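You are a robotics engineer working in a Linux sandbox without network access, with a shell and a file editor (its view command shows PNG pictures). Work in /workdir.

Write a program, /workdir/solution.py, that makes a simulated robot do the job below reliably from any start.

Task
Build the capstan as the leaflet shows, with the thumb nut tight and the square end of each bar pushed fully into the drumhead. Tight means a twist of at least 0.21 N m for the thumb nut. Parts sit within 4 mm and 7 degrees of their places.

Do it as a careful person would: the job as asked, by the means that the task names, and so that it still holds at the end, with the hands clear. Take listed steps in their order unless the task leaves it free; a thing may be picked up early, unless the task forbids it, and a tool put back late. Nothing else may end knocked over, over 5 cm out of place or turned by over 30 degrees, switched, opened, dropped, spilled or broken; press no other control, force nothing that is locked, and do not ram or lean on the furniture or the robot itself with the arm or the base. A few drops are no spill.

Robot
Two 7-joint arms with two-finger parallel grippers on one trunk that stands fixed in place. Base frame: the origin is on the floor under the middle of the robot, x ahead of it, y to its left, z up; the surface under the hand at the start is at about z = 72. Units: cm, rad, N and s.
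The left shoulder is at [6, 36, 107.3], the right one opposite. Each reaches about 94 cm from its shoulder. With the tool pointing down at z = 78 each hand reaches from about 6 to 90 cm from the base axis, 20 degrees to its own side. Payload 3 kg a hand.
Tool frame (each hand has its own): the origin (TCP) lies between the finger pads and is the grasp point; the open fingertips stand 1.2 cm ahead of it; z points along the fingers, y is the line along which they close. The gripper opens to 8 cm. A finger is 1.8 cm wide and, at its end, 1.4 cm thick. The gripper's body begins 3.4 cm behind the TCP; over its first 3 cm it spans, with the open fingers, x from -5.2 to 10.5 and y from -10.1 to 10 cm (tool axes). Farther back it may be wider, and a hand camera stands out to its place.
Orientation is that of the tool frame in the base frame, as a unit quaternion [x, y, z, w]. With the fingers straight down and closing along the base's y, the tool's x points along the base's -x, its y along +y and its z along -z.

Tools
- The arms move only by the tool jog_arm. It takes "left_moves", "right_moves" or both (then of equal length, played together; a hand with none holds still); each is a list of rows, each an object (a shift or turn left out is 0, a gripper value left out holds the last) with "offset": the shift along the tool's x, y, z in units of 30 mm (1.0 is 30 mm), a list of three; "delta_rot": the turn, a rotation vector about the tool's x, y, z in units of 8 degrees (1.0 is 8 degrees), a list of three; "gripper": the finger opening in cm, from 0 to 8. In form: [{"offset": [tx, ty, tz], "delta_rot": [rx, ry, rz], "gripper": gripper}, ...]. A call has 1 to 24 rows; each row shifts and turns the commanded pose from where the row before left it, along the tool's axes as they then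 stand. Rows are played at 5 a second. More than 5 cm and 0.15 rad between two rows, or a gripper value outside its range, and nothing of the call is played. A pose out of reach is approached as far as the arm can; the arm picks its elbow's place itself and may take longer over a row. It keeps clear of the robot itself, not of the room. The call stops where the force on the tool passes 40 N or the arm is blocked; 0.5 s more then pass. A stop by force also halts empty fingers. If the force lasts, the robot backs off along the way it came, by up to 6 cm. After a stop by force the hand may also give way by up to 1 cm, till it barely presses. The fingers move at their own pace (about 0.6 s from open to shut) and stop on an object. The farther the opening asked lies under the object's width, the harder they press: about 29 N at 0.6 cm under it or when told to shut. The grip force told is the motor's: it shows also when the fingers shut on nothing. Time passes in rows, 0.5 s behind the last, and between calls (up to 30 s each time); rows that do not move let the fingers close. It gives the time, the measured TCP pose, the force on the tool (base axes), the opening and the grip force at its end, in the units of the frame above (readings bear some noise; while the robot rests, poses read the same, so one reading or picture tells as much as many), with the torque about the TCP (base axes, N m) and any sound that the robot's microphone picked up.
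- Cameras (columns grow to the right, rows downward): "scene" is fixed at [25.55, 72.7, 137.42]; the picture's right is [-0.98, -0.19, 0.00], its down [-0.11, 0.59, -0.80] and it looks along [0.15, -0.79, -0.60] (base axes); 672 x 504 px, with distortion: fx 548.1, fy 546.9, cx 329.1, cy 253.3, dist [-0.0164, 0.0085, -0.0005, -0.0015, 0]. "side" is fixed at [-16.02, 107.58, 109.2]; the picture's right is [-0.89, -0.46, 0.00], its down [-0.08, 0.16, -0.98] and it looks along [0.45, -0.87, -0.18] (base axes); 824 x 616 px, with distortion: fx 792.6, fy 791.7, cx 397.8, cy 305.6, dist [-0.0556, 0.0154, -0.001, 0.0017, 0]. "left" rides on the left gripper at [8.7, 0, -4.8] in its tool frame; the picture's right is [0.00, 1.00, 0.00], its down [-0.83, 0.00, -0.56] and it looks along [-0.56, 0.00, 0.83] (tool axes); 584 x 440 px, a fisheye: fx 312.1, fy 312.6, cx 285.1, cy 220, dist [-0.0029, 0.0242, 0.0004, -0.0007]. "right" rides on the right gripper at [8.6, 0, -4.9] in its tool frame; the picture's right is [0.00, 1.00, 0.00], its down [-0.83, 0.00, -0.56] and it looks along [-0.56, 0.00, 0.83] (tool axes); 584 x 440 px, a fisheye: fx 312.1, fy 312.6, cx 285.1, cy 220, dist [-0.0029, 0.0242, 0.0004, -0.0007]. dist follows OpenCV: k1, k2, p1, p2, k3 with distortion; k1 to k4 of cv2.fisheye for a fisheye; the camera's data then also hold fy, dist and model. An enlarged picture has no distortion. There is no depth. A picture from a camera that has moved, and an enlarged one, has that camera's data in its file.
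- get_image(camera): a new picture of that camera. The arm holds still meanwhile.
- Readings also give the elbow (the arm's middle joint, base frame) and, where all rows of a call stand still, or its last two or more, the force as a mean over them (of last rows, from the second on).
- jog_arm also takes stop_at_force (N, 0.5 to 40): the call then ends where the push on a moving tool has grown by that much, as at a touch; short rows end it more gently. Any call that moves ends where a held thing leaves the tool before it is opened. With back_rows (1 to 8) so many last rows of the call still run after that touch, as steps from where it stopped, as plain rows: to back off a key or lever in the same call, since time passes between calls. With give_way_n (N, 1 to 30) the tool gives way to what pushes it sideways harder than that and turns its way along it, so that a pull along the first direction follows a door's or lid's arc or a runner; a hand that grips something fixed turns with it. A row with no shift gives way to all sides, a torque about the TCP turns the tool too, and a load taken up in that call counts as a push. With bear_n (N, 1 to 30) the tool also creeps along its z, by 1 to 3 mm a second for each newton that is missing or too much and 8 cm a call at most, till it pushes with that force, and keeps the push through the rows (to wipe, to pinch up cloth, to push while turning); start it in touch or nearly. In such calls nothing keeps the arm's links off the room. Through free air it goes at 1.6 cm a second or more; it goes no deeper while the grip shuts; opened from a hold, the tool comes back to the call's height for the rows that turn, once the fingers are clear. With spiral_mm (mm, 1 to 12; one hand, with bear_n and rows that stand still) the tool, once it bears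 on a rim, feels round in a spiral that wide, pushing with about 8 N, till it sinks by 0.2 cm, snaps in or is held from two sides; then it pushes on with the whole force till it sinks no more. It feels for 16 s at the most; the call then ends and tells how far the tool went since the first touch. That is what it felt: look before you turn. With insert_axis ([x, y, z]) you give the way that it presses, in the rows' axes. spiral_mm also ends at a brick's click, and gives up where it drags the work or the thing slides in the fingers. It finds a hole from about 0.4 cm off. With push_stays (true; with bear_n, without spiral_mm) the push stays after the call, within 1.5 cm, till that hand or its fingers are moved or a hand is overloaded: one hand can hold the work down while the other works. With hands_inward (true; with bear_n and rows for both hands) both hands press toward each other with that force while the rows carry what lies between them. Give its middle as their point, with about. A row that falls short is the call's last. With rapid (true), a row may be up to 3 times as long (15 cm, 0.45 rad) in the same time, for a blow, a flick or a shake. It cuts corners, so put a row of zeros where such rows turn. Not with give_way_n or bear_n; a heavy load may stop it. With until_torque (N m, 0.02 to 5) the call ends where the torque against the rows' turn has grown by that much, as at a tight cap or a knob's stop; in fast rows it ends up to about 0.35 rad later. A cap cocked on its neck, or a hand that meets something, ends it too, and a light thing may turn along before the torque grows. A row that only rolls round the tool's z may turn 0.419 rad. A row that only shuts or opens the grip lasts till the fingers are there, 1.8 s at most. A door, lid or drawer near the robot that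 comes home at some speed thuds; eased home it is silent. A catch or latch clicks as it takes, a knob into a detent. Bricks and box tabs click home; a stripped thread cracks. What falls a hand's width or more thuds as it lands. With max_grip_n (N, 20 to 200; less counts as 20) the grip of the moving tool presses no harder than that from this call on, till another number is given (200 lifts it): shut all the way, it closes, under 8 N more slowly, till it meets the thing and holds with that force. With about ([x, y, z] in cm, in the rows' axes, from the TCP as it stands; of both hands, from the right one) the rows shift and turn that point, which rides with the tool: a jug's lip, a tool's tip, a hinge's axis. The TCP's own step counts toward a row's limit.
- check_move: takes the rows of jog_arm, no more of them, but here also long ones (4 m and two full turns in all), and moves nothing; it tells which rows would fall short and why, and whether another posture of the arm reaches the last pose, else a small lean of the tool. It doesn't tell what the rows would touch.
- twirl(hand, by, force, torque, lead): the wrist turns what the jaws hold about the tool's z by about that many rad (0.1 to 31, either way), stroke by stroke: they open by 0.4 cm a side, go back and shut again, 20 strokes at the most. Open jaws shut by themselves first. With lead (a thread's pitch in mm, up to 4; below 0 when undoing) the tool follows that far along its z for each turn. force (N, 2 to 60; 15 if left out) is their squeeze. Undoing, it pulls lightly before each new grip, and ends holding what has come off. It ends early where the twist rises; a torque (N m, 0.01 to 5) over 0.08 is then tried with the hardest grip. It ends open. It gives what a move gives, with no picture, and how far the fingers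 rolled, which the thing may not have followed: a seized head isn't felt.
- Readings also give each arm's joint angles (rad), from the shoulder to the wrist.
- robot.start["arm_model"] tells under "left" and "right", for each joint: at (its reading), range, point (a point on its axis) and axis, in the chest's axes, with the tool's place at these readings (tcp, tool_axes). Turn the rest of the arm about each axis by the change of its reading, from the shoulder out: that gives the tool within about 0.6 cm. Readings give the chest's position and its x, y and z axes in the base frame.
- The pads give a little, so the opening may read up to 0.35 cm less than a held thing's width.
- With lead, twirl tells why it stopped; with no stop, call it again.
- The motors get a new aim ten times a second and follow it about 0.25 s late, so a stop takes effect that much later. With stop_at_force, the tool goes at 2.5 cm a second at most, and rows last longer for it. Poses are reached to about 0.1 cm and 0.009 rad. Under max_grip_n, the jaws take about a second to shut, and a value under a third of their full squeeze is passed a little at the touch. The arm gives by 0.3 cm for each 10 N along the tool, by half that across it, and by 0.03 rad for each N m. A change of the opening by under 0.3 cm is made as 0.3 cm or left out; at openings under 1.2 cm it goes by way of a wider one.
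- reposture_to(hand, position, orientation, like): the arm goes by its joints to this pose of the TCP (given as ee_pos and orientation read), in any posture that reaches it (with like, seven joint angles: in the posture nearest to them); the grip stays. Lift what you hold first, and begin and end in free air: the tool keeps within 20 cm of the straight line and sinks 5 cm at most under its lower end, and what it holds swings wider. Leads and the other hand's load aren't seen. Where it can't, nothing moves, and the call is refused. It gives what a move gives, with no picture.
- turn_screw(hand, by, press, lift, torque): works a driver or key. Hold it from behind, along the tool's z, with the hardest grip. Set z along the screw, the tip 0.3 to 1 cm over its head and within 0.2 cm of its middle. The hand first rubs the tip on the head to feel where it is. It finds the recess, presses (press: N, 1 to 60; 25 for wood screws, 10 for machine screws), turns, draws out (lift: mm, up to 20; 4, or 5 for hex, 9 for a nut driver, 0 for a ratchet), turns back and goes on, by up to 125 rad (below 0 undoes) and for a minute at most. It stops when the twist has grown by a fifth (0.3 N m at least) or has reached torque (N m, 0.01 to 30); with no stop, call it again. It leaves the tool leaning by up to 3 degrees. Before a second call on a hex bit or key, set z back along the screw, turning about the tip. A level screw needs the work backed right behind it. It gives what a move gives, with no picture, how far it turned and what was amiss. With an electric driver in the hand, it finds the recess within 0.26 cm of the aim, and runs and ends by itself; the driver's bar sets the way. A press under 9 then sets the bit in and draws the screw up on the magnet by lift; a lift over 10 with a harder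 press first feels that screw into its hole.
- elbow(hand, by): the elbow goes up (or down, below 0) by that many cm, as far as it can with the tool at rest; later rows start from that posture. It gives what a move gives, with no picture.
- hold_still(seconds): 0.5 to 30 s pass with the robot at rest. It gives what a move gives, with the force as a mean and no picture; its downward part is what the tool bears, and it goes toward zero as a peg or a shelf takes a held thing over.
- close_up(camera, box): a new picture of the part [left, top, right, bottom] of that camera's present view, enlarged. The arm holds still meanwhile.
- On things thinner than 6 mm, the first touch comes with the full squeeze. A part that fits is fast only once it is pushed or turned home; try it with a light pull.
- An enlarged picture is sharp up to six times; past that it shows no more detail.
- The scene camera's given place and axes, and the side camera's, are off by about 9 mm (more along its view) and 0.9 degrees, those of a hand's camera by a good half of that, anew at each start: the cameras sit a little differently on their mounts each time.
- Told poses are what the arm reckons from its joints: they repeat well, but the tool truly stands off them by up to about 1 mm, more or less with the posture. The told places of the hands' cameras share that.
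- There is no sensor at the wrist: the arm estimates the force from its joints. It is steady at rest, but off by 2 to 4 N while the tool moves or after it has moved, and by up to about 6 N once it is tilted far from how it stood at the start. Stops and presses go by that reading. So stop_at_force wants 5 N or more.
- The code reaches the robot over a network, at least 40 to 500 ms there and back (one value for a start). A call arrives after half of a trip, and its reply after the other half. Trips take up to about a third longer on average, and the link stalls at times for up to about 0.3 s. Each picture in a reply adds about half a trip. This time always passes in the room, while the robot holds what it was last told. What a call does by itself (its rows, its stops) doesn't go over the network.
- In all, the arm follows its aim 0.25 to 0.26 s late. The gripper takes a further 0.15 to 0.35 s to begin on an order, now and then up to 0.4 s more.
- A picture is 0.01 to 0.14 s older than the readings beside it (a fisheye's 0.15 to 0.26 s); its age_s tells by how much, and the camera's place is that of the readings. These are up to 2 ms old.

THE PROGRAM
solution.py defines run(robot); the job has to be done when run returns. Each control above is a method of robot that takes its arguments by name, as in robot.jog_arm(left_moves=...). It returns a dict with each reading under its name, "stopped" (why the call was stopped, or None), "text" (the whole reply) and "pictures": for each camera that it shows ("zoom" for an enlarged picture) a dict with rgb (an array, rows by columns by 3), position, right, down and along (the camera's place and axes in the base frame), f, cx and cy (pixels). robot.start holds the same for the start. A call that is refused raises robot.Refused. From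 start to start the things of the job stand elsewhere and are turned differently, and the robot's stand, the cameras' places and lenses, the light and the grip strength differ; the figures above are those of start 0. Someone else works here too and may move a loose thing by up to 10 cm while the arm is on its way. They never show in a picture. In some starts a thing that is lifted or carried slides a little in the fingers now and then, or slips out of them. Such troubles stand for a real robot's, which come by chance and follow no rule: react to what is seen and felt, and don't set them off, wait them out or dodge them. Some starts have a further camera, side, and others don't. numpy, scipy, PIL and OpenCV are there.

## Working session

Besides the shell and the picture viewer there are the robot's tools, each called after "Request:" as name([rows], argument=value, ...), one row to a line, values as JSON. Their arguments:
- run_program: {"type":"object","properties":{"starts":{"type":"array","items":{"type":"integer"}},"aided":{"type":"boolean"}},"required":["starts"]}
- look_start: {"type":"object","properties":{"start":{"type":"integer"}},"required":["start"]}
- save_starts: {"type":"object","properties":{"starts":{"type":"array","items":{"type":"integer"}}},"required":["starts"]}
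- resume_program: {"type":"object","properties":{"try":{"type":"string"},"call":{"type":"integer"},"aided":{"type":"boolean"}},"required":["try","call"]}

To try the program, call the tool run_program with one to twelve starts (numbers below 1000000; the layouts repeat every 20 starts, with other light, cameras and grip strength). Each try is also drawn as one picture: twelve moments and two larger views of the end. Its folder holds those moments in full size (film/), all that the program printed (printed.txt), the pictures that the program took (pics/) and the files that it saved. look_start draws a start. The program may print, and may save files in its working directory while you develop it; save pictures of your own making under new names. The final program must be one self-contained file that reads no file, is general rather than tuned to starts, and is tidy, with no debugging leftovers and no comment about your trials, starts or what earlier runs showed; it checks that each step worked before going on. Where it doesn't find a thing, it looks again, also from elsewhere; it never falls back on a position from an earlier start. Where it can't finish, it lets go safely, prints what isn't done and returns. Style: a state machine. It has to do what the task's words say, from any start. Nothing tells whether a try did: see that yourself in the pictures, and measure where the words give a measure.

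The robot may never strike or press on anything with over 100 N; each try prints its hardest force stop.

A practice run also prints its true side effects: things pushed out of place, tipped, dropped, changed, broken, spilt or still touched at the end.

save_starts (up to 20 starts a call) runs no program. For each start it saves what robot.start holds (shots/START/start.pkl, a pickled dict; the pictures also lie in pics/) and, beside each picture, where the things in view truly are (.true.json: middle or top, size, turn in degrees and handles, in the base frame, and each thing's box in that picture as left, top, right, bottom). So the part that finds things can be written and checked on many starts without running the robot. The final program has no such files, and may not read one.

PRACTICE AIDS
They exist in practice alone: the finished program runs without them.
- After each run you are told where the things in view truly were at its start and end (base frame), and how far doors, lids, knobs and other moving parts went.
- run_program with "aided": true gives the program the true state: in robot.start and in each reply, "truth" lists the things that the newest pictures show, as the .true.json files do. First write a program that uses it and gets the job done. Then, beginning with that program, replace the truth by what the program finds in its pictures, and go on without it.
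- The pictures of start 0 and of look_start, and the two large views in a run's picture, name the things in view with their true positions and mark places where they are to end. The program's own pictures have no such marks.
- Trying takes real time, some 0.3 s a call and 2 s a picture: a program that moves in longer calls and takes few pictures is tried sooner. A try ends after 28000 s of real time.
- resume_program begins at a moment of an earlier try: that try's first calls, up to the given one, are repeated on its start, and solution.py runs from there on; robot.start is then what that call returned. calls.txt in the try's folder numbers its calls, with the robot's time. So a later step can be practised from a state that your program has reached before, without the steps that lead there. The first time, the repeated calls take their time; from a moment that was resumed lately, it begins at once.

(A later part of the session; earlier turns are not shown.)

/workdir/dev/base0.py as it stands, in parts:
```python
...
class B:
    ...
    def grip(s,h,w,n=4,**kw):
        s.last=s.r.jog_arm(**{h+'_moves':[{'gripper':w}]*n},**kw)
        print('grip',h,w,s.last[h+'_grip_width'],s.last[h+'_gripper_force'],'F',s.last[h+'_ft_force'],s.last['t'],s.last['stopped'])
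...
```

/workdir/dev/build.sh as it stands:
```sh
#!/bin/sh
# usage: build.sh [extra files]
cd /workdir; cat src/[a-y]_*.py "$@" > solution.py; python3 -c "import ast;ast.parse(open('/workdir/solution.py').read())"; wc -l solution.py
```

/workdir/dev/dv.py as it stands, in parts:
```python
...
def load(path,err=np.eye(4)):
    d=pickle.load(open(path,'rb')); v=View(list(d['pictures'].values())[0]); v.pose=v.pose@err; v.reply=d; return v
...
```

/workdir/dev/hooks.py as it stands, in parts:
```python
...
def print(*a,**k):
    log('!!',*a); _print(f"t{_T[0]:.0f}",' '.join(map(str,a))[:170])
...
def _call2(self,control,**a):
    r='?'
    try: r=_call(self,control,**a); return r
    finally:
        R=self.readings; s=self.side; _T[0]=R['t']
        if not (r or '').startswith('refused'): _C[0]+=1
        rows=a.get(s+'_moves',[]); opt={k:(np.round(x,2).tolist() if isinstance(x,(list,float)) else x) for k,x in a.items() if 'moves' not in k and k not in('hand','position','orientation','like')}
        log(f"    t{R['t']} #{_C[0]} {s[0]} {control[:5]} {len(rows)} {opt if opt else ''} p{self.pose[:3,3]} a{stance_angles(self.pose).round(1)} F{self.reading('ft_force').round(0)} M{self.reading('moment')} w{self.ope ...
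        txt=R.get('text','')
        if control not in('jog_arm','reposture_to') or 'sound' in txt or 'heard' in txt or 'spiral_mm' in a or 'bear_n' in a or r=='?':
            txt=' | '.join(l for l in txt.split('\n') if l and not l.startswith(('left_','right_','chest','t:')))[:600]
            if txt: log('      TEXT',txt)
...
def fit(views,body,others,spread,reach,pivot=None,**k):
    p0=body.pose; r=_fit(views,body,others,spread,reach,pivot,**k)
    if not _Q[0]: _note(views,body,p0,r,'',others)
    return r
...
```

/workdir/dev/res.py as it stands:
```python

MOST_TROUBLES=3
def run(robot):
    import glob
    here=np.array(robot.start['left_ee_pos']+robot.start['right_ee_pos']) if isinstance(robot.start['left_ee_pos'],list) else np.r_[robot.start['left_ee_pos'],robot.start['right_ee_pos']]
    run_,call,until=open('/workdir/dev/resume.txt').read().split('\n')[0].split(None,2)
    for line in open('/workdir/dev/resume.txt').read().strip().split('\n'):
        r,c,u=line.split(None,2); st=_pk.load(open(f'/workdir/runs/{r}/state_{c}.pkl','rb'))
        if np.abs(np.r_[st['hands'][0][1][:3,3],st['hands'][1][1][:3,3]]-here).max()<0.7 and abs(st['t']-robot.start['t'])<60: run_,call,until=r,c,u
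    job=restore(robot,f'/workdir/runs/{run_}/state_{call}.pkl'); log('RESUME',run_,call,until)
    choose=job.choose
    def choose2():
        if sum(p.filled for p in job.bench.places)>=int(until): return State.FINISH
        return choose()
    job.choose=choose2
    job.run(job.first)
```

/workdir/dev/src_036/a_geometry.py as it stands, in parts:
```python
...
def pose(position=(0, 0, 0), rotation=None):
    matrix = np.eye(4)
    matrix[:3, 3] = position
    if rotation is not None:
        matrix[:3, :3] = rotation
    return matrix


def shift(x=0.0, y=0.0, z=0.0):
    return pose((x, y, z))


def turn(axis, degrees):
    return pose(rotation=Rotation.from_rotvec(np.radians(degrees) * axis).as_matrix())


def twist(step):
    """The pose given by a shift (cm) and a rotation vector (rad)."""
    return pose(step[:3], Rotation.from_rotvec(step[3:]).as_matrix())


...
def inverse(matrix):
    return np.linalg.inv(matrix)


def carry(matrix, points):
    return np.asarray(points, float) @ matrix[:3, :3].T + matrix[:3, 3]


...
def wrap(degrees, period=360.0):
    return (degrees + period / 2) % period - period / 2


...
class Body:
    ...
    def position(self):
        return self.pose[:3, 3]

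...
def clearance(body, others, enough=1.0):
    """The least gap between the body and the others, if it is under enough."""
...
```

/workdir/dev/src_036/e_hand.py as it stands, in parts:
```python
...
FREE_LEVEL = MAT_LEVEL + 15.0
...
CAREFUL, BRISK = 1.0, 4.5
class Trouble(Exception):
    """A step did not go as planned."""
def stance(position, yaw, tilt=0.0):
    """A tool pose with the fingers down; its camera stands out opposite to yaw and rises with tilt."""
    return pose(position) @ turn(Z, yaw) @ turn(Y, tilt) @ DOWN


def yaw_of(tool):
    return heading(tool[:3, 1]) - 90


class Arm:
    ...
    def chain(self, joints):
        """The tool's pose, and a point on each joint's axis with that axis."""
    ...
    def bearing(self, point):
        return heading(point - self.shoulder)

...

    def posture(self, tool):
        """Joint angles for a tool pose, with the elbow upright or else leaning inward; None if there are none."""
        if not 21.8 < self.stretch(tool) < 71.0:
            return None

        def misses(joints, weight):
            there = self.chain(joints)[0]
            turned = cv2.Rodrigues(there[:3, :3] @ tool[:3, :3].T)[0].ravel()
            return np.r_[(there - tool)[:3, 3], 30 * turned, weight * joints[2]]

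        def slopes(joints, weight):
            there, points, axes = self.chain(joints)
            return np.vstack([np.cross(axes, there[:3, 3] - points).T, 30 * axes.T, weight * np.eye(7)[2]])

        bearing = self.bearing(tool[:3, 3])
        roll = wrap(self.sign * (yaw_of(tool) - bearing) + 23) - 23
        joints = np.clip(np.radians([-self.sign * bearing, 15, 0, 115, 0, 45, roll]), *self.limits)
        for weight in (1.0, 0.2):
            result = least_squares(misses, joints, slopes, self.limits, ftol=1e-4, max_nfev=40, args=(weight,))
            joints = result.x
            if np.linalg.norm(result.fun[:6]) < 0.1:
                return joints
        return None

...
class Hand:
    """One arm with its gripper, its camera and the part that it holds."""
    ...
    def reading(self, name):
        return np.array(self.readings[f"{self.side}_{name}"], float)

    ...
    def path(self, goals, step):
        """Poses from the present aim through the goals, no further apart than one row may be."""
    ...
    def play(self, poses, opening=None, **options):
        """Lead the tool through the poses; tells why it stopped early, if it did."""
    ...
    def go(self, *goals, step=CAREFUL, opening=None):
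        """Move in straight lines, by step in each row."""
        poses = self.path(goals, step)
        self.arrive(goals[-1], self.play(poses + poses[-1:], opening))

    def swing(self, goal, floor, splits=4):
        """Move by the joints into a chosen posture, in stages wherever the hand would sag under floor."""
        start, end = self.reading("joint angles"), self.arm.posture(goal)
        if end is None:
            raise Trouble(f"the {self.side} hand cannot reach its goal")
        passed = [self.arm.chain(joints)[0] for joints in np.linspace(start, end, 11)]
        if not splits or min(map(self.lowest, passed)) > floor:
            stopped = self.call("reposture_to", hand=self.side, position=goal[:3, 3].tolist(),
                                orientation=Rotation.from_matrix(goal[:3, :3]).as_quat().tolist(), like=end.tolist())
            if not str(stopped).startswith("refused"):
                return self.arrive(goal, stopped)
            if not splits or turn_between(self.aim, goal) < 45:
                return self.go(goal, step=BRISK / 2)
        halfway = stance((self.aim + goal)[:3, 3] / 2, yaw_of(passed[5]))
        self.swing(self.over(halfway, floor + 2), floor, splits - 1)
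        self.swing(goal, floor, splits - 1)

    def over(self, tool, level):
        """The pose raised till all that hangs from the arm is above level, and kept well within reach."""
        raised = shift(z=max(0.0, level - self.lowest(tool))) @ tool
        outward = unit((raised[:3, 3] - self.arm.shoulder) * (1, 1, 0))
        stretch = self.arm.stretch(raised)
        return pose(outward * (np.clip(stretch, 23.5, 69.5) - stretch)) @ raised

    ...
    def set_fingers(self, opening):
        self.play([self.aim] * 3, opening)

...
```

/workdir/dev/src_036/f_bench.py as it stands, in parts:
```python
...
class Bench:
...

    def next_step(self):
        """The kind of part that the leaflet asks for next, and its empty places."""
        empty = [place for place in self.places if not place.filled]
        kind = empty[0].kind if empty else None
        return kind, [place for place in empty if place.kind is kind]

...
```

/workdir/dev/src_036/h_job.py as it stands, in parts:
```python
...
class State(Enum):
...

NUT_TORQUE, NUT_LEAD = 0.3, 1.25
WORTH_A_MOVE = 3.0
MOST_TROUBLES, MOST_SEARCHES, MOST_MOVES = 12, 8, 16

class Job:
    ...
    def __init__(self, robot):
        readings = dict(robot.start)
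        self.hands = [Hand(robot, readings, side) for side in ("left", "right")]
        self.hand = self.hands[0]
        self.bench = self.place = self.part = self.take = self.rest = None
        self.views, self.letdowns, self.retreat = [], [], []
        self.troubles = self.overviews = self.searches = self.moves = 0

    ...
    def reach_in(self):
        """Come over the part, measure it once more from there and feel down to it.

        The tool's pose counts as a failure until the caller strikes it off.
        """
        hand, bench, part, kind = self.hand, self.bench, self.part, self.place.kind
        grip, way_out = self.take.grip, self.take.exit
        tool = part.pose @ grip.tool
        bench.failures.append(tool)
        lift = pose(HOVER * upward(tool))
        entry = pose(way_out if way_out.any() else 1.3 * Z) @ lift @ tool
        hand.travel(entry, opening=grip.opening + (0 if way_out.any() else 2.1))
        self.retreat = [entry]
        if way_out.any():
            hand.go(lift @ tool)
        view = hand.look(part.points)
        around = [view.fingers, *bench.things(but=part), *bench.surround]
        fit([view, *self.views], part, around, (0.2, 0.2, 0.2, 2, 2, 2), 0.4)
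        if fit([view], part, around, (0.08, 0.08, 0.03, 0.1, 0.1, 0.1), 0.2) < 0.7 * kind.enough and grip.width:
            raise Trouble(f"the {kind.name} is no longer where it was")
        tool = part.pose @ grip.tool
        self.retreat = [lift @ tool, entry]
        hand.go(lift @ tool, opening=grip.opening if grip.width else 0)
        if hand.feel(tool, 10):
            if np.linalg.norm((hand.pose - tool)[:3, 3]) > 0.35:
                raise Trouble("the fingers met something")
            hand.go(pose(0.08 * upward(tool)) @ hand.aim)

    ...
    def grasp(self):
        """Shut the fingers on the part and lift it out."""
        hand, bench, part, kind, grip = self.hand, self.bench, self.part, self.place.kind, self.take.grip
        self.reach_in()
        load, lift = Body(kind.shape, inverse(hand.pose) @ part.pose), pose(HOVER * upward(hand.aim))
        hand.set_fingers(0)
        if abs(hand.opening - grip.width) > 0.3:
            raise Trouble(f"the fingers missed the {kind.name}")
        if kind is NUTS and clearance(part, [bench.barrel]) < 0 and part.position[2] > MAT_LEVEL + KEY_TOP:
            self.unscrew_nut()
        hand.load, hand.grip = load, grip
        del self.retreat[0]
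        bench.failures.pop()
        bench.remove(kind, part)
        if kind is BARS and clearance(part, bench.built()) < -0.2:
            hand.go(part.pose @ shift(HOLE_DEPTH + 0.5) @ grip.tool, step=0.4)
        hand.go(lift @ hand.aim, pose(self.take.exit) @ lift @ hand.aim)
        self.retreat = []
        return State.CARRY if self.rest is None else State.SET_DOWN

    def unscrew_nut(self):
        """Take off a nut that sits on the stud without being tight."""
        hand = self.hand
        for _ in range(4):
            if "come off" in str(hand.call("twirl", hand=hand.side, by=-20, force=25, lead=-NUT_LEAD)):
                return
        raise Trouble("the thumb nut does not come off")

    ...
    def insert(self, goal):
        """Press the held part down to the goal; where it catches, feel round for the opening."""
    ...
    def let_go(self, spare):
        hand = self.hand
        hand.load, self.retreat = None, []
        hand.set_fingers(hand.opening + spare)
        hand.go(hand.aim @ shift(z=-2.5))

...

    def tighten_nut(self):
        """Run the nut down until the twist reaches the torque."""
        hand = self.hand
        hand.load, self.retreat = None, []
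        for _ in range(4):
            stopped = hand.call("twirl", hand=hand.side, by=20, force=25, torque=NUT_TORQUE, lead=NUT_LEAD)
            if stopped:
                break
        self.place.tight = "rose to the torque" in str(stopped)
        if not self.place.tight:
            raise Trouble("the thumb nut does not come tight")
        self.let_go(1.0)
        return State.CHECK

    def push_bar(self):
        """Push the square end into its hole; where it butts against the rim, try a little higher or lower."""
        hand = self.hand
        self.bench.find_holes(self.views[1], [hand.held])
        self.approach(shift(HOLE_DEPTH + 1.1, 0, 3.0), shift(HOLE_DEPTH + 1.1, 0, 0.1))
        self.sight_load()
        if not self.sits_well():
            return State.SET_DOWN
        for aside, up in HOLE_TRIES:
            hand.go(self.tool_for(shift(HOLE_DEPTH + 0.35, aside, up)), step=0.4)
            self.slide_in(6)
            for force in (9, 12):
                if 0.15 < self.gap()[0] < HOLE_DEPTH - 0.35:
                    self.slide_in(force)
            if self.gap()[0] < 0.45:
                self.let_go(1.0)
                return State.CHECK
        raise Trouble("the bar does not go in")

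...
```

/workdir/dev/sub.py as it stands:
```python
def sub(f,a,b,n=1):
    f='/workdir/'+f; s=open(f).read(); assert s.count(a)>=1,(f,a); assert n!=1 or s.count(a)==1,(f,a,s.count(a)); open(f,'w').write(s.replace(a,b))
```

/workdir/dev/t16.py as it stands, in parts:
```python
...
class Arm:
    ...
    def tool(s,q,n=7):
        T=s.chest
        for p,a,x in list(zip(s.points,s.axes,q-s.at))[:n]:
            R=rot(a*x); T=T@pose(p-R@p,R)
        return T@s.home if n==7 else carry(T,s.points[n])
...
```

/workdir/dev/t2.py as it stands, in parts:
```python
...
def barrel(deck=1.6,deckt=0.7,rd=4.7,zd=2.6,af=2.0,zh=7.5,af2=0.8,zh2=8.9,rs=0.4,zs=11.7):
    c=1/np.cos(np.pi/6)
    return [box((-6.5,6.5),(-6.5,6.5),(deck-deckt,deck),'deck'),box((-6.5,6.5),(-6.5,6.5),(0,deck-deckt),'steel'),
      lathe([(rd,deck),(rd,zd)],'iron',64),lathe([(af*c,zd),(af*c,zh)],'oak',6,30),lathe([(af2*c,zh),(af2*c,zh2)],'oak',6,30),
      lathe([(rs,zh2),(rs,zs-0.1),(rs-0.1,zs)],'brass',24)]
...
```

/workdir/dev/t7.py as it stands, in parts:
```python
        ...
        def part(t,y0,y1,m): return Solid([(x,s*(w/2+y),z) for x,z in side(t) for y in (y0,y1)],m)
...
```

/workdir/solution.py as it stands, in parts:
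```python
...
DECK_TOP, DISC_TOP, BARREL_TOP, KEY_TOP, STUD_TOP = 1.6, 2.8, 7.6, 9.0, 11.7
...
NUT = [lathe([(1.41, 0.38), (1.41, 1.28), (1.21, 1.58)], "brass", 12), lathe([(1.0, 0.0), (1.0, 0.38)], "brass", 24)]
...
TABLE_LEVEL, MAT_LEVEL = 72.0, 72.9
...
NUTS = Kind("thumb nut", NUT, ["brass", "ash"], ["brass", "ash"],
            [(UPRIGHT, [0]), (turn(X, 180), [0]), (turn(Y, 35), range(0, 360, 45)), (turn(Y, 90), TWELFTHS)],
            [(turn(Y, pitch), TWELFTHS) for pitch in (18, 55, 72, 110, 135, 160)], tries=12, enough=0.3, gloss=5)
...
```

```bash
cd /workdir && grep -i "sound\|heard\|crack" runs/038_start49/log.txt | head -3; grep "^    t" runs/038_start49/log.txt | awk 'NR%14==0' | cut -c1-170; sed -n 729,746p runs/036_start49/log.txt | cut -c1-200; grep -A3 "STATE grasp t 1[12]" runs/036_start49/log.txt | grep fit; sed -n '737,870p' runs/036_start49/log.txt | grep "fit#.*NUT" | cut -c1-150; grep -n "enough" src/d_search.py; grep -n "^NUTS\|^BARS\|^WHELPS\|^DRUMHEADS" src/*.py
```

```text
    t980.4 #14 l jog_a 2  p[58.98 -9.95 85.24] a[-43.9  -0.    0.1] F[0. 2. 1.] M[-0.24  0.2  -0.03] w3.96 j[34 42 9 90 -8 49 1] 
    t1011.5 #28 l jog_a 2  p[58.93 -9.95 85.27] a[-21.   0.   0.] F[ 1.  2. -0.] M[-0.08  0.23  0.01] w2.66 j[37 42 5 90 -4 48 23] 
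    t1036.8 #42 l jog_a 2  p[58.94 -9.95 85.34] a[-25.4  -0.1  -0. ] F[0. 2. 2.] M[-0.06  0.16 -0.06] w3.98 j[36 42 6 90 -5 48 19] 
    t1057.8 #56 l jog_a 2  p[58.97 -9.96 85.31] a[-25.    0.   -0.2] F[-0.  2.  1.] M[ 0.07  0.22 -0.1 ] w2.66 j[36 42 6 90 -5 48 19] 
    t1084.7 #70 l jog_a 2  p[58.94 -9.94 85.29] a[-28.5  -0.2   0.2] F[-0.  2.  0.] M[-0.06  0.19 -0.03] w3.98 j[35 42 7 90 -6 49 16] 
    t1113.9 #84 l jog_a 2  p[58.99 -9.96 85.32] a[-11.6   0.    0. ] F[2. 4. 0.] M[0.04 0.29 0.04] w2.74 j[38 42 4 90 -3 48 31] 
    t1142.7 #98 l jog_a 2  p[58.97 -9.94 85.29] a[-29.   -0.1   0.2] F[-1.  1.  1.] M[-0.15  0.03 -0.23] w3.98 j[35 42 7 90 -6 49 16] 
    t1163.9 #112 l jog_a 2  p[58.98 -9.95 85.28] a[-28.1  -0.    0.1] F[0. 2. 2.] M[-0.06  0.06 -0.34] w2.66 j[35 42 7 90 -6 49 17] 
    t1184.9 #126 l jog_a 2  p[58.99 -9.96 85.24] a[-30.1   0.   -0.1] F[ 0.  2. -0.] M[-0.24  0.18 -0.21] w3.98 j[34 42 8 90 -7 48 15] 
STATE inspect t 1094.6 call 417 real 1521 cpu 131 thumb nut left 
    t1100.0 #418 l repos 0  p[ 34.    36.07 106.  ] a[0.2 0.  0.1] F[0. 2. 1.] M[-0.16  0.04 -0.02] w7.97 j[0 -51 0 163 0 68 0] 
    t1102.6 #419 r repos 0  p[53.35 -6.73 95.72] a[-29.    0.1  -7.9] F[0. 0. 1.] M[ 0.06  0.09 -0.13] w7.99 j[33 8 0 127 -11 41 70] 
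  look v113 right zoom
    t1107.1 #421 r repos 0  p[ 56.73 -16.17  95.71] a[71.2  0.1 -8.1] F[2. 0. 0.] M[ 0.    0.1  -0.05] w7.99 j[15 6 5 131 9 39 -58] 
  look v114 right zoom
  fit#116 BARREL [113, 114] share 0.74 at [58.93 -9.88 72.9 ] d [0.14 0.06 0.  ] [ 0.  -0.1 -0.4]
  refit#117 NUT [113, 114] share 0.53 at [58.92 -9.9  83.83] d [-0.01  0.01  0.03] [-0.1 -0.2 -0.3]
STATE plan t 1107.1 call 422 real 1531 cpu 132 thumb nut right 
   way (np.float64(1.08), 'right', array([0. , 0. , 1.4]), array([-75.,   0.,   0.]), array([0., 0., 0.]))
STATE grasp t 1107.1 call 422 real 1532 cpu 133 thumb nut right 
    t1111.0 #423 r jog_a 2  p[ 56.74 -16.16  95.72] a[71.2  0.1 -8.1] F[1. 0. 0.] M[ 0.    0.09 -0.04] w6.19 j[15 6 5 131 9 39 -58] 
    t1113.6 #424 r repos 0  p[58.93 -9.87 89.15] a[14.4  0.2 -0.1] F[ 1. -1.  2.] M[ 0.06  0.21 -0.15] w6.19 j[27 21 -1 119 1 40 11] 
    t1114.7 #425 r jog_a 2  p[58.94 -9.9  88.71] a[14.5  0.2 -0.1] F[-0. -1.  2.] M[ 0.13  0.09 -0.09] w6.19 j[27 22 -1 119 1 40 11] 
  look v115 right zoom
  fit#118 NUT [115, 113, 114] share 0.35 at [58.92 -9.89 83.82] d [ 0.01  0.   -0.  ] [-0.1 -0.2 -1.1]
  fit#119 NUT [115] share 0.16 at [58.9  -9.9  83.83] d [-0.    0.02  0.  ] [-0. -0. -0.]
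!! GRASP: the thumb nut is no longer where it was
  fit#118 NUT [115, 113, 114] share 0.35 at [58.92 -9.89 83.82] d [ 0.01  0.   -0.  ] [-0.1 -0.2 -1.1]
  fit#119 NUT [115] share 0.16 at [58.9  -9.9  83.83] d [-0.    0.02  0.  ] [-0. -0. -0.]
  refit#123 NUT [118, 119] share 0.55 at [58.94 -9.92 83.8 ] d [0.01 0.01 0.02] [-0.2  0.2 -0.2]
  fit#124 NUT [120, 118, 119] share 0.37 at [58.91 -9.9  83.8 ] d [0.02 0.02 0.  ] [ 0.3  0.1 -1.1]
  fit#125 NUT [120] share 0.20 at [58.92 -9.89 83.8 ] d [ 0.01 -0.   -0.  ] [-0.  0. -0.]
  refit#129 NUT [123, 124] share 0.53 at [58.9  -9.92 83.82] d [0.01 0.01 0.03] [-0.2  0.  -0.2]
  fit#130 NUT [125, 123, 124] share 0.35 at [58.91 -9.91 83.85] d [ 0.01 -0.01  0.03] [ 0.3 -0.5 -1.1]
  fit#131 NUT [125] share 0.16 at [58.96 -9.92 83.85] d [-0.02 -0.05  0.  ] [ 0. -0. -0.]
  refit#135 NUT [128, 129] share 0.59 at [58.89 -9.89 83.83] d [0.01 0.04 0.04] [ 0.2  0.1 -0.3]
  fit#136 NUT [130, 128, 129] share 0.30 at [58.9  -9.89 83.82] d [ 0.   -0.01 -0.01] [-0.1 -0.4 -0.5]
  fit#137 NUT [130] share 0.12 at [58.9  -9.88 83.82] d [ 0.01 -0.   -0.  ] [-0.  0. -0.]
  refit#141 NUT [133, 134] share 0.53 at [58.92 -9.94 83.82] d [0.   0.02 0.03] [-0.2  0.  -0.3]
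  fit#142 NUT [135, 133, 134] share 0.36 at [58.96 -9.94 83.83] d [ 0.01 -0.03  0.01] [-0.5 -0.6 -1.3]
41:    enough is the share of its edges that shows it, and gloss the width (cells) of its highlights.
44:    def __init__(self, name, shape, hues, alike, rests, leans=(), tries=3, enough=0.42, gloss=0):
46:        self.tries, self.enough, self.gloss = tries, enough, gloss
66:            [(turn(Y, pitch), TWELFTHS) for pitch in (18, 55, 72, 110, 135, 160)], tries=12, enough=0.3, gloss=5)
206:        for guess in guess_poses(views, kind, rests, rough, known) if share < 1.6 * kind.enough else ():
src/d_search.py:57:WHELPS = Kind("whelp", WHELP, ["red", "faint red"], ["red", "oak"],
src/d_search.py:60:WHELPS.rests += resting(WHELP_IN_HOLDER, UPRIGHT, ALL_ROUND)
src/d_search.py:61:DRUMHEADS = Kind("drumhead", DRUMHEAD, ["drum"], ["drum", "oak"],
src/d_search.py:64:NUTS = Kind("thumb nut", NUT, ["brass", "ash"], ["brass", "ash"],
src/d_search.py:67:BARS = Kind("bar", BAR, ["ash", "brass", "deck"], ["ash", "brass", "deck"], [(UPRIGHT, range(0, 360, 5))],
```

```bash
cd /workdir && cat dev/sub.py && python3 - <<'EOF'
import sys; sys.path.insert(0,'dev')
from sub import sub
J='src/h_job.py'; E='src/e_hand.py'; F='src/f_bench.py'
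sub(J,'''NUT_TORQUE, NUT_LEAD = 0.3, 1.25
''','''# The twists (N m) with which the nut is tried and driven home, its thread's pitch and the TCP's height over its foot.
TRIAL_TORQUE, FIRM_TORQUE, NUT_PITCH, NUT_REACH = 0.25, 0.4, 0.125, 1.4

''')
sub(J,'MOST_TROUBLES, MOST_SEARCHES, MOST_MOVES = 12, 8, 16','MOST_TROUBLES, MOST_SEARCHES, MOST_MOVES, MOST_STROKES = 12, 8, 16, 24')
sub(J,'lead=-NUT_LEAD','lead=-10 * NUT_PITCH')
s=open(J).read()
a=s.index('    def tighten_nut(self):'); b=s.index('    def push_bar(self):')
s=s[:a]+'''    def tighten_nut(self):
        """Run the nut down stroke by stroke; once it resists, turn it firmly and try whether it holds the twist."""
        hand = self.hand
        hand.load, self.retreat, self.nut_level = None, [], hand.held.position[2]
        for _ in range(MOST_STROKES):
            if self.wrench(150, TRIAL_TORQUE):
                held = [self.wrench(30, torque) for torque in (FIRM_TORQUE, TRIAL_TORQUE, TRIAL_TORQUE)]
                if sum(held) >= 2:
                    self.place.tight = True
                    self.let_go(1.2)
                    return State.CHECK
        raise Trouble("the thumb nut does not come tight")

    def wrench(self, sweep, torque):
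        """Turn the nut by up to sweep degrees, then go back and grip it anew by its flats; true if it resisted the torque."""
        hand, seat, start = self.hand, self.bench.seat(self.place), self.hand.aim
        first = hand.arm.bearing(seat[:3, 3]) + 45
        angles = np.linspace(0, min(sweep, 150 - wrap(first - yaw_of(start))), 21)
        stopped = hand.play([seat @ shift(z=-NUT_PITCH * angle / 360) @ turn(Z, -angle) @ inverse(seat) @ start
                             for angle in angles], until_torque=torque)
        if stopped and "torque" not in stopped:
            raise Trouble(f"the {hand.side} hand was stopped: {stopped}")
        self.nut_level = max(seat[2, 3], self.nut_level - NUT_PITCH * wrap(yaw_of(start) - yaw_of(hand.pose)) / 360)
        hand.set_fingers(hand.grip.opening)
        hand.go(stance((*seat[:2, 3], self.nut_level + NUT_REACH), first + wrap(yaw_of(hand.pose) - first, 30)), step=BRISK)
        hand.set_fingers(0)
        if abs(hand.opening - hand.grip.width) > 0.3:
            raise Trouble("the thumb nut is no longer between the fingers")
        return bool(stopped)

'''+s[b:]
open(J,'w').write(s)
sub(J,'self.bench = self.place = self.part = self.take = self.rest = None','self.bench = self.place = self.part = self.take = self.rest = self.nut_level = None')
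sub(J,'''        if fit([view], part, around, (0.08, 0.08, 0.03, 0.1, 0.1, 0.1), 0.2) < 0.7 * kind.enough and grip.width:
            raise''','''        share = fit([view], part, around, (0.08, 0.08, 0.03, 0.1, 0.1, 0.1), 0.2)
        if share < 0.7 * kind.enough and grip.width and not bench.is_on_stud(part):
            raise''')
sub(J,'''        if kind is NUTS and clearance(part, [bench.barrel]) < 0 and part.position[2] > MAT_LEVEL + KEY_TOP:''','''        if bench.is_on_stud(part):''')
sub(F,'''    def next_step(self):''','''    def is_on_stud(self, part):
        x, y, z = carry(inverse(self.barrel.pose), part.middle)
        return part.shape is NUT and np.hypot(x, y) < 0.6 and z > KEY_TOP

    def next_step(self):''')
sub(E,'''    def posture(self, tool):
        """Joint angles for a tool pose, with the elbow upright or else leaning inward; None if there are none."""''','''    def posture(self, tool, near=None):
        """Joint angles for a tool pose, with the elbow upright or else leaning inward; None if there are none."""''')
sub(E,'''        joints = np.clip(np.radians([-self.sign * bearing, 15, 0, 115, 0, 45, roll]), *self.limits)''','''        joints = np.clip(np.radians([-self.sign * bearing, 15, 0, 115, 0, 45, roll]) if near is None else near, *self.limits)''')
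sub(E,'''    def swing(self, goal, floor, splits=4):''','''    def swing(self, goal, floor, splits=4, near=None):''')
sub(E,'''self.reading("joint angles"), self.arm.posture(goal)''','''self.reading("joint angles"), self.arm.posture(goal, near)''')
sub(E,'''        self.swing(self.over(halfway, floor + 2), floor, splits - 1)
        self.swing(goal, floor, splits - 1)''','''        self.swing(self.over(halfway, floor + 2), floor, splits - 1, (start + end) / 2)
        self.swing(goal, floor, splits - 1, end)''')
G='src/g_grips.py'
sub(J,'''# The twists (N m) with which the nut is tried and driven home, its thread's pitch and the TCP's height over its foot.
TRIAL_TORQUE, FIRM_TORQUE, NUT_PITCH, NUT_REACH = 0.25, 0.4, 0.125, 1.4
''','''# The twists (N m) with which the nut is tried and driven home, and the pitch of its thread.
TRIAL_TORQUE, FIRM_TORQUE, NUT_PITCH = 0.25, 0.4, 0.125
''')
sub(J,'self.nut_level + NUT_REACH','self.nut_level + hand.grip.tool[2, 3]')
sub('dev/hooks.py','''w{self.opening} j''','''w{self.opening} g{self.reading('gripper_force'):.0f} j''')
EOF
grep -n "def wrap" -A4 src/a_geometry.py; sed -n '/STATE survey t 969/,+8p' runs/036_start48/log.txt | cut -c1-150 | head -3
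cat > dev/t47.py <<'EOF'
import sys; sys.path.insert(0,'/workdir/dev'); sys.path.insert(0,'/workdir')
import pickle, numpy as np
exec(open('/workdir/solution.py').read())
st=pickle.load(open('/workdir/shots/8/start.pkl','rb'))
class R:
    start=st
    class Refused(Exception): pass
h=Hand(R,dict(st),'left')
def setj(j):
    T=h.arm.chain(j)[0]; h.readings['left_joint angles']=j; h.readings['left_ee_pos']=T[:3,3]; h.readings['left_orientation']=Rotation.from_matrix(T[:3,:3]).as_quat(); h.aim=h.pose
def call(c,**a):
    print(c,np.round(a.get('position'),1),np.degrees(a['like']).round()); setj(np.array(a['like']))
h.call=call
setj(np.radians([-28,30,64,128,-40,46,-204])); print(h.pose[:3,3],yaw_of(h.pose))
h.swing(stance((37.9,17.9,106),0,25),FREE_LEVEL-1.3)
EOF
dev/build.sh; python3 dev/t47.py
```

```text
def sub(f,a,b,n=1):
    f='/workdir/'+f; s=open(f).read(); assert s.count(a)>=1,(f,a); assert n!=1 or s.count(a)==1,(f,a,s.count(a)); open(f,'w').write(s.replace(a,b))
58:def wrap(degrees, period=360.0):
59-    return (degrees + period / 2) % period - period / 2
60-
61-
62-def heading(vector):
STATE survey t 969.8 call 414 real 1285 cpu 92 thumb nut left 
    t971.5 #415 l jog_a 2  p[48.92  4.91 89.12] a[92.9  0.5 -1.3] F[1. 0. 2.] M[-0.22  0.15 -0.18] w7.98 j[-28 30 64 128 -40 46 -204] 
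    t979.9 #416 l repos 0  p[48.2   5.72 90.18] a[107.    0.    0.2] F[ 0. -0.  1.] M[-0.02  0.15 -0.21] w7.98 j[105 30 -70 131 41 46 114] 
2102 solution.py
[49.36925325  5.09294346 89.43740686] -267.1483617067694
reposture_to [48.7  5.9 90.5] [ -17.   17.   51.  132.  -21.   39. -203.]
reposture_to [47.9  6.7 91.5] [  35.    8.    0.  135.    0.   38. -201.]
reposture_to [46.5  8.3 93.6] [  34.    2.    0.  138.    0.   40. -166.]
reposture_to [43.6 11.5 97.7] [ 33.  -9.   0. 144.   0.  45. -97.]
reposture_to [ 37.9  17.9 106. ] [ 24. -17.   0. 136.  10.  84.  21.]
```

```bash
cd /workdir && grep -h "STATE tighten_nut" runs/036_start{47,52}/log.txt; echo "036_start49 406 8
036_start52 252 8
036_start47 245 8" >> dev/resume.txt; dev/build.sh dev/hooks.py dev/res.py
```

```text
STATE tighten_nut t 388.3 call 245 real 579 cpu 56 thumb nut left 
STATE tighten_nut t 431.2 call 252 real 614 cpu 54 thumb nut right 
2249 solution.py
```

Request:
resume_program(try="036_start49", call=406)

```text
start 49: the program ran to its end; ended at 1236 s after 169 calls; force stops 0; side effects: none; picture: runs/039_start49/film.png
truly, at the start (base frame, cm): capstan whelp middle [65.5, 8.5, 75.8], turned -90.0 degrees; capstan whelp middle [65.5, 14.0, 75.8], turned -90.0 degrees; capstan whelp middle [59.5, 8.5, 75.8], turned -90.0 degrees; capstan whelp middle [59.5, 14.0, 75.8], turned -90.0 degrees; capstan whelp middle [53.5, 8.5, 75.8], turned -90.0 degrees; capstan whelp middle [53.5, 14.0, 75.8], turned -90.0 degrees; drumhead middle [44.1, -18.8, 74.5], turned 97.0 degrees; capstan bar middle [66.5, -34.0, 74.1], turned -90.0 degrees; capstan bar middle [62.3, -34.0, 74.1], turned -90.0 degrees; capstan bar middle [58.1, -34.0, 74.1], turned -90.0 degrees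; capstan bar middle [53.9, -34.0, 74.1], turned -90.0 degrees; capstan bar middle [49.7, -34.0, 74.1], turned -90.0 degrees; capstan bar middle [45.5, -34.0, 74.1], turned -90.0 degrees; thumb nut middle [38.3, -1.6, 73.2], turned 122.0 degrees; capstan barrel middle [59.0, -10.0, 78.7], turned -90.0 degrees; capstan board middle [56.0, -10.0, 72.9], turned -90.0 degrees
truly, at the end (base frame, cm): capstan whelp middle [61.5, -8.5, 77.4], turned 30.0 degrees; capstan whelp middle [56.5, -8.5, 77.4], turned 150.0 degrees; capstan whelp middle [59.0, -12.9, 77.4], turned -90.0 degrees; capstan whelp middle [61.5, -11.4, 77.4], turned -30.0 degrees; capstan whelp middle [56.4, -11.4, 77.4], turned -150.0 degrees; capstan whelp middle [59.0, -7.1, 77.4], turned 90.0 degrees; drumhead middle [59.0, -10.0, 82.1], turned 90.0 degrees; capstan bar middle [66.5, -34.0, 74.1], turned -90.0 degrees; capstan bar middle [62.3, -34.0, 74.1], turned -90.0 degrees; capstan bar middle [58.1, -34.0, 74.1], turned -90.0 degrees; capstan bar middle [53.9, -34.0, 74.1], turned -90.0 degrees; capstan bar middle [49.7, -34.0, 74.1], turned -90.0 degrees; capstan bar middle [45.5, -34.0, 74.1], turned -90.0 degrees; thumb nut middle [59.0, -10.0, 84.7], turned 138.0 degrees
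```

```bash
cd /workdir && grep "until_torque\|STATE\|!!\|fit#\|TEXT" runs/039_start49/log.txt | cut -c1-200
```

```text
STATE tighten_nut t 817.5 call 406 real 582 cpu 1 thumb nut left 
    t819.0 #407 l jog_a 20 {'until_torque': 0.25} p[ 58.96 -10.    85.99] a[-58.   -0.1  -0.1] F[1. 2. 2.] M[0.14 0.28 0.03] w2.66 g36 j[38 41 4 90 -3 49 -15] stopped in row 4 (left hand): the torque 
    t829.8 #411 l jog_a 20 {'until_torque': 0.4} p[58.92 -9.98 85.99] a[-28.2   0.1  -0.1] F[ 1.  3. -0.] M[-0.21  0.11 -0.09] w2.66 g36 j[42 41 -1 90 1 49 12] 
    t839.8 #415 l jog_a 20 {'until_torque': 0.25} p[ 58.99 -10.01  85.96] a[-27.9  -0.2   0.2] F[-1.  2. -1.] M[-0.09 -0.05 -0.31] w2.66 g36 j[41 41 -1 90 1 49 13] 
    t850.3 #419 l jog_a 20 {'until_torque': 0.25} p[ 58.98 -10.01  85.96] a[-27.8   0.   -0.1] F[-1.  3.  2.] M[-0.27 -0.08 -0.04] w2.66 g36 j[42 41 -1 90 1 49 12] 
    t858.8 #423 l jog_a 20 {'until_torque': 0.25} p[ 58.97 -10.    85.98] a[-40.4  -0.2  -0.1] F[ 1.  2. -1.] M[-0.09  0.22 -0.05] w2.66 g36 j[40 41 2 90 -1 49 1] stopped in row 7 (left hand): the tor
    t869.0 #427 l jog_a 20 {'until_torque': 0.4} p[ 59.03 -10.04  85.9 ] a[-40.1  -0.    0.1] F[ 0.  0. -0.] M[ 0.14  0.21 -0.03] w2.66 g36 j[39 41 2 90 -2 49 2] 
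    t879.5 #431 l jog_a 20 {'until_torque': 0.25} p[58.95 -9.98 85.93] a[-40.1   0.1  -0.1] F[ 0.  2. -0.] M[-0.1   0.24 -0.14] w2.66 g35 j[39 41 2 90 -2 49 2] 
    t890.2 #435 l jog_a 20 {'until_torque': 0.25} p[ 58.97 -10.    85.98] a[-39.8   0.1   0. ] F[-0.  1. -1.] M[-0.14  0.06 -0.13] w2.66 g36 j[39 41 3 90 -3 49 3] 
    t900.7 #439 l jog_a 20 {'until_torque': 0.25} p[ 58.93 -10.02  85.84] a[-146.2   -0.1    0.1] F[-6.  3.  1.] M[-0.07  0.06 -0.03] w2.66 g36 j[23 44 22 89 -20 51 -94] 
    t911.3 #443 l jog_a 20 {'until_torque': 0.25} p[ 58.99 -10.02  85.9 ] a[-19.8  -0.2   0.2] F[0. 2. 1.] M[-0.2   0.1  -0.13] w2.66 g37 j[41 41 0 90 0 49 21] stopped in row 4 (left hand): the torque
    t920.9 #447 l jog_a 20 {'until_torque': 0.4} p[ 58.98 -10.02  85.89] a[-19.5   0.1  -0.1] F[-0.  0.  0.] M[ 0.14  0.22 -0.12] w2.66 g35 j[41 41 0 90 -1 49 22] 
    t929.4 #451 l jog_a 20 {'until_torque': 0.25} p[ 58.99 -10.02  85.84] a[-2.2 -0.1 -0. ] F[1. 1. 0.] M[-0.02  0.27 -0.04] w2.66 g35 j[43 41 -2 90 2 49 37] stopped in row 9 (left hand): the torque g
    t938.8 #455 l jog_a 20 {'until_torque': 0.25} p[ 58.99 -10.03  85.83] a[-32.2   0.    0. ] F[ 1. -0.  1.] M[-0.02  0.31 -0.08] w2.66 g36 j[38 41 3 90 -3 49 10] 
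    t950.2 #459 l jog_a 20 {'until_torque': 0.25} p[ 58.96 -10.03  85.78] a[-146.3   -0.1    0. ] F[-2.  0.  3.] M[-0.22  0.31  0.02] w2.66 g36 j[21 45 25 89 -22 51 -93] 
    t963.2 #463 l jog_a 20 {'until_torque': 0.25} p[ 58.97 -10.01  85.81] a[-146.1    0.1   -0. ] F[-2. -1.  0.] M[-0.11  0.03 -0.17] w2.66 g36 j[21 44 24 89 -22 51 -93] 
    t973.2 #467 l jog_a 20 {'until_torque': 0.25} p[ 59.03 -10.02  85.8 ] a[-35.2  -0.1  -0.1] F[ 0.  2. -0.] M[-0.1   0.16  0.03] w2.66 g36 j[36 41 5 90 -5 49 8] stopped in row 6 (left hand): the tor
    t982.5 #471 l jog_a 20 {'until_torque': 0.4} p[ 59.04 -10.05  85.69] a[-35.   -0.3  -0.3] F[ 4. -2.  1.] M[ 0.06  0.31 -0.05] w2.66 g36 j[36 41 6 90 -5 48 9] 
    t993.3 #475 l jog_a 20 {'until_torque': 0.25} p[58.93 -9.96 85.74] a[-35.    0.   -0.1] F[1. 1. 0.] M[ 0.03  0.28 -0.1 ] w2.66 g36 j[36 41 6 90 -5 49 9] 
    t1003.3 #479 l jog_a 20 {'until_torque': 0.25} p[ 58.97 -10.    85.67] a[-35.2   0.    0. ] F[-1.  0.  2.] M[ 0.05  0.17 -0.09] w2.66 g36 j[36 42 6 90 -5 49 9] 
    t1013.1 #483 l jog_a 20 {'until_torque': 0.25} p[ 58.94 -10.02  85.63] a[-146.2   -0.     0.4] F[-1.  4.  2.] M[ 0.04  0.45 -0.21] w2.66 g36 j[20 45 26 89 -24 51 -92] 
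    t1025.7 #487 l jog_a 20 {'until_torque': 0.25} p[ 58.94 -10.05  85.61] a[-146.1   -0.4   -0. ] F[-2.  3.  0.] M[-0.18  0.26 -0.21] w2.66 g36 j[20 45 26 89 -23 52 -92] 
    t1039.3 #491 l jog_a 20 {'until_torque': 0.25} p[ 58.93 -10.02  85.64] a[-146.    -0.1    0. ] F[-2.  3.  0.] M[-0.11  0.1  -0.13] w2.66 g36 j[19 45 27 89 -24 52 -92] 
    t1052.4 #495 l jog_a 20 {'until_torque': 0.25} p[ 58.92 -10.06  85.63] a[-146.1   -0.1    0.1] F[-3.  4.  1.] M[-0.13  0.36  0.  ] w2.66 g36 j[19 45 27 89 -25 52 -92] 
    t1065.3 #499 l jog_a 20 {'until_torque': 0.25} p[ 58.94 -10.03  85.47] a[-146.1   -0.2    0.1] F[-2.  4.  0.] M[-0.07  0.35  0.11] w2.66 g36 j[19 46 28 89 -25 52 -91] 
    t1077.5 #503 l jog_a 20 {'until_torque': 0.25} p[ 59.02 -10.06  85.52] a[-61.2  -0.1  -0.1] F[0. 1. 2.] M[-0.13  0.25 -0.04] w2.66 g36 j[30 43 13 90 -11 49 -14] stopped in row 10 (left hand): the 
    t1087.8 #507 l jog_a 20 {'until_torque': 0.4} p[ 58.98 -10.    85.45] a[-30.9  -0.2  -0.2] F[-1.  1.  2.] M[0.04 0.   0.13] w2.66 g36 j[35 42 8 90 -7 48 14] 
    t1099.3 #511 l jog_a 20 {'until_torque': 0.25} p[ 58.96 -10.03  85.4 ] a[-25.    0.2   0. ] F[1. 1. 1.] M[-0.14  0.24  0.03] w2.66 g36 j[36 42 6 90 -6 49 20] stopped in row 17 (left hand): the tor
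    t1108.9 #515 l jog_a 20 {'until_torque': 0.25} p[ 59.   -10.05  85.36] a[-24.6   0.1   0. ] F[ 0. -0.  2.] M[ 0.17  0.06 -0.07] w2.66 g36 j[36 42 6 90 -6 49 20] 
    t1120.8 #519 l jog_a 20 {'until_torque': 0.25} p[ 58.95 -10.02  85.39] a[-144.7    0.1    0.1] F[-2. -0. -1.] M[-0.06  0.34  0.  ] w2.66 g37 j[18 46 28 89 -26 52 -89] 
    t1130.5 #523 l jog_a 20 {'until_torque': 0.25} p[ 59.   -10.01  85.38] a[-8.4 -0.2 -0. ] F[ 2.  1. -1.] M[0.01 0.21 0.  ] w2.66 g36 j[38 42 4 90 -3 48 34] stopped in row 4 (left hand): the torque 
    t1141.2 #527 l jog_a 20 {'until_torque': 0.4} p[ 58.98 -10.03  85.27] a[-38.3  -0.1  -0. ] F[-0. -1. -1.] M[-0.14  0.05 -0.07] w2.66 g36 j[33 42 10 90 -8 49 7] 
    t1151.5 #531 l jog_a 20 {'until_torque': 0.25} p[ 58.96 -10.02  85.32] a[-38.5   0.    0. ] F[-0.  0.  1.] M[ 0.03  0.17 -0.31] w2.66 g36 j[33 42 10 90 -8 49 7] 
    t1161.1 #535 l jog_a 20 {'until_torque': 0.25} p[ 59.01 -10.07  85.3 ] a[-38.3   0.3  -0.1] F[0. 0. 2.] M[ 0.04  0.04 -0.29] w2.66 g36 j[33 42 9 90 -9 49 8] 
    t1167.4 #539 l jog_a 20 {'until_torque': 0.25} p[ 58.96 -10.02  85.32] a[-23.7   0.   -0.1] F[-0.  3.  2.] M[-0.23  0.    0.09] w2.66 g36 j[35 42 7 90 -6 48 21] stopped in row 3 (left hand): the t
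    t1177.0 #543 l jog_a 20 {'until_torque': 0.4} p[ 58.95 -10.02  85.3 ] a[-23.7  -0.1  -0. ] F[1. 2. 0.] M[-0.08  0.35 -0.15] w2.66 g36 j[35 42 7 90 -6 48 21] 
    t1187.0 #547 l jog_a 20 {'until_torque': 0.25} p[ 59.03 -10.04  85.2 ] a[-23.3  -0.1  -0. ] F[ 1.  2. -0.] M[-0.01  0.12 -0.22] w2.66 g36 j[35 42 7 90 -6 48 21] 
    t1197.0 #551 l jog_a 20 {'until_torque': 0.25} p[ 59.01 -10.03  85.24] a[-23.5   0.2  -0.1] F[-0.  1.  2.] M[ 0.07  0.2  -0.01] w2.66 g36 j[35 42 7 90 -7 48 21] 
    t1205.0 #555 l jog_a 20 {'until_torque': 0.25} p[ 59.01 -10.06  85.29] a[-58.8   0.1  -0.1] F[-2. -1. -0.] M[ 0.06 -0.07  0.1 ] w2.66 g36 j[30 43 14 90 -12 49 -11] stopped in row 11 (left hand): t
    t1211.8 #559 l jog_a 20 {'until_torque': 0.4} p[ 59.02 -10.01  85.22] a[ 1.  -0.1  0.1] F[1. 4. 2.] M[-0.34  0.19 -0.17] w2.66 g36 j[39 42 3 90 -2 48 43] stopped in row 3 (left hand): the torque g
    t1217.1 #563 l jog_a 20 {'until_torque': 0.25} p[ 59.02 -10.01  85.22] a[1.3 0.  0.1] F[1. 2. 2.] M[-0.19  0.15 -0.23] w2.66 g36 j[39 42 3 90 -2 48 43] stopped in row 2 (left hand): the torque gre
    t1222.5 #567 l jog_a 20 {'until_torque': 0.25} p[ 59.03 -10.01  85.22] a[0.9 0.  0.1] F[1. 2. 1.] M[-0.05  0.16 -0.24] w2.66 g36 j[39 42 3 90 -3 48 43] stopped in row 2 (left hand): the torque gre
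STATE check t 1230.0 call 572 real 1295 cpu 2 thumb nut left 
  fit#0 BARREL [1] share 0.73 at [ 58.97 -10.    72.9 ] d [0.02 0.02 0.  ] [-0.  -0.  -0.4]
  refit#1 NUT [1] share 0.37 at [ 58.97 -10.    83.79] d [-0.    0.   -0.01] [ 0.2 -0.  -0.4]
STATE finish t 1231.5 call 574 real 1297 cpu 2 thumb nut left 
```

```bash
cd /workdir && python3 - <<'EOF'
import sys; sys.path.insert(0,'dev')
from sub import sub
J='src/h_job.py'
sub(J,'TRIAL_TORQUE, FIRM_TORQUE, NUT_PITCH = 0.25, 0.4, 0.125','TRIAL_TORQUE, FIRM_TORQUE, NUT_PITCH = 0.24, 0.4, 0.125')
s=open(J).read()
a=s.index('    def tighten_nut(self):'); b=s.index('    def push_bar(self):')
s=s[:a]+'''    def tighten_nut(self):
        """Run the nut down stroke by stroke. The reading of the twist wanders, so it must resist at once, three times over."""
        hand, level = self.hand, self.bench.seat(self.place)[2, 3]
        hand.load, self.retreat, self.nut_level = None, [], hand.held.position[2]
        for _ in range(MOST_STROKES):
            if self.wrench(150, FIRM_TORQUE) < np.inf or self.nut_level <= level:
                self.wrench(30, TRIAL_TORQUE)
                if all(self.wrench(30, TRIAL_TORQUE) < 5 for _ in range(3)):
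                    self.wrench(30, FIRM_TORQUE)
                    self.place.tight = True
                    self.let_go(1.2)
                    return State.CHECK
        raise Trouble("the thumb nut does not come tight")

    def wrench(self, sweep, torque):
        """Turn the nut, then go back and grip it anew by its flats; tells after how many degrees it resisted the torque."""
        hand, seat, start = self.hand, self.bench.seat(self.place), self.hand.aim
        first = hand.arm.bearing(seat[:3, 3]) + 45
        angles = np.linspace(0, min(sweep, 150 - 30 * round(wrap(first - yaw_of(start)) / 30)), 21)
        stopped = hand.play([seat @ shift(z=-NUT_PITCH * angle / 360) @ turn(Z, -angle) @ inverse(seat) @ start
                             for angle in angles], until_torque=torque)
        if stopped and "torque" not in stopped:
            raise Trouble(f"the {hand.side} hand was stopped: {stopped}")
        turned = wrap(yaw_of(start) - yaw_of(hand.pose))
        self.nut_level = max(seat[2, 3], self.nut_level - NUT_PITCH * turned / 360)
        hand.set_fingers(hand.grip.opening)
        regrip = stance((*seat[:2, 3], self.nut_level + hand.grip.tool[2, 3]), first + wrap(yaw_of(hand.pose) - first, 30))
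        hand.go(regrip, step=BRISK)
        hand.set_fingers(0)
        if abs(hand.opening - hand.grip.width) > 0.3:
            raise Trouble("the thumb nut is no longer between the fingers")
        return turned if stopped else np.inf

'''+s[b:]
open(J,'w').write(s)
EOF
dev/build.sh dev/hooks.py dev/res.py
```

```text
2252 solution.py
```

Request:
resume_program(try="036_start52", call=252)

```text
start 52: the program ran to its end; ended at 665 s after 85 calls; force stops 0; side effects: none; picture: runs/040_start52/film.png
truly, at the start (base frame, cm): capstan whelp middle [65.5, 18.5, 75.8], turned -90.0 degrees; capstan whelp middle [65.5, 24.0, 75.8], turned -90.0 degrees; capstan whelp middle [59.5, 18.5, 75.8], turned -90.0 degrees; capstan whelp middle [59.5, 24.0, 75.8], turned -90.0 degrees; capstan whelp middle [53.5, 18.5, 75.8], turned -90.0 degrees; capstan whelp middle [53.5, 24.0, 75.8], turned -90.0 degrees; drumhead middle [45.4, 17.0, 74.5], turned 31.0 degrees; capstan bar middle [66.5, -24.0, 74.1], turned -90.0 degrees; capstan bar middle [62.3, -24.0, 74.1], turned -90.0 degrees; capstan bar middle [58.1, -24.0, 74.1], turned -90.0 degrees; capstan bar middle [53.9, -24.0, 74.1], turned -90.0 degrees; capstan bar middle [49.7, -24.0, 74.1], turned -90.0 degrees; capstan bar middle [45.5, -24.0, 74.1], turned -90.0 degrees; thumb nut middle [44.1, -0.9, 73.8], turned -33.0 degrees; capstan barrel middle [59.0, 0.0, 78.7], turned -90.0 degrees; capstan board middle [56.0, 0.0, 72.9], turned -90.0 degrees
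truly, at the end (base frame, cm): capstan whelp middle [61.5, -1.5, 77.4], turned -30.0 degrees; capstan whelp middle [61.6, 1.4, 77.4], turned 30.0 degrees; capstan whelp middle [59.0, -2.9, 77.4], turned -90.0 degrees; capstan whelp middle [59.1, 2.9, 77.4], turned 90.0 degrees; capstan whelp middle [56.5, 1.5, 77.4], turned 149.0 degrees; capstan whelp middle [56.5, -1.5, 77.4], turned -150.0 degrees; drumhead middle [59.1, -0.1, 82.1], turned 30.0 degrees; capstan bar middle [66.5, -24.0, 74.1], turned -90.0 degrees; capstan bar middle [62.3, -24.0, 74.1], turned -90.0 degrees; capstan bar middle [58.1, -24.0, 74.1], turned -90.0 degrees; capstan bar middle [53.9, -24.0, 74.1], turned -90.0 degrees; capstan bar middle [49.7, -24.0, 74.1], turned -90.0 degrees; capstan bar middle [45.5, -24.0, 74.1], turned -90.0 degrees; thumb nut middle [59.1, 0.0, 84.7], turned -42.0 degrees
```

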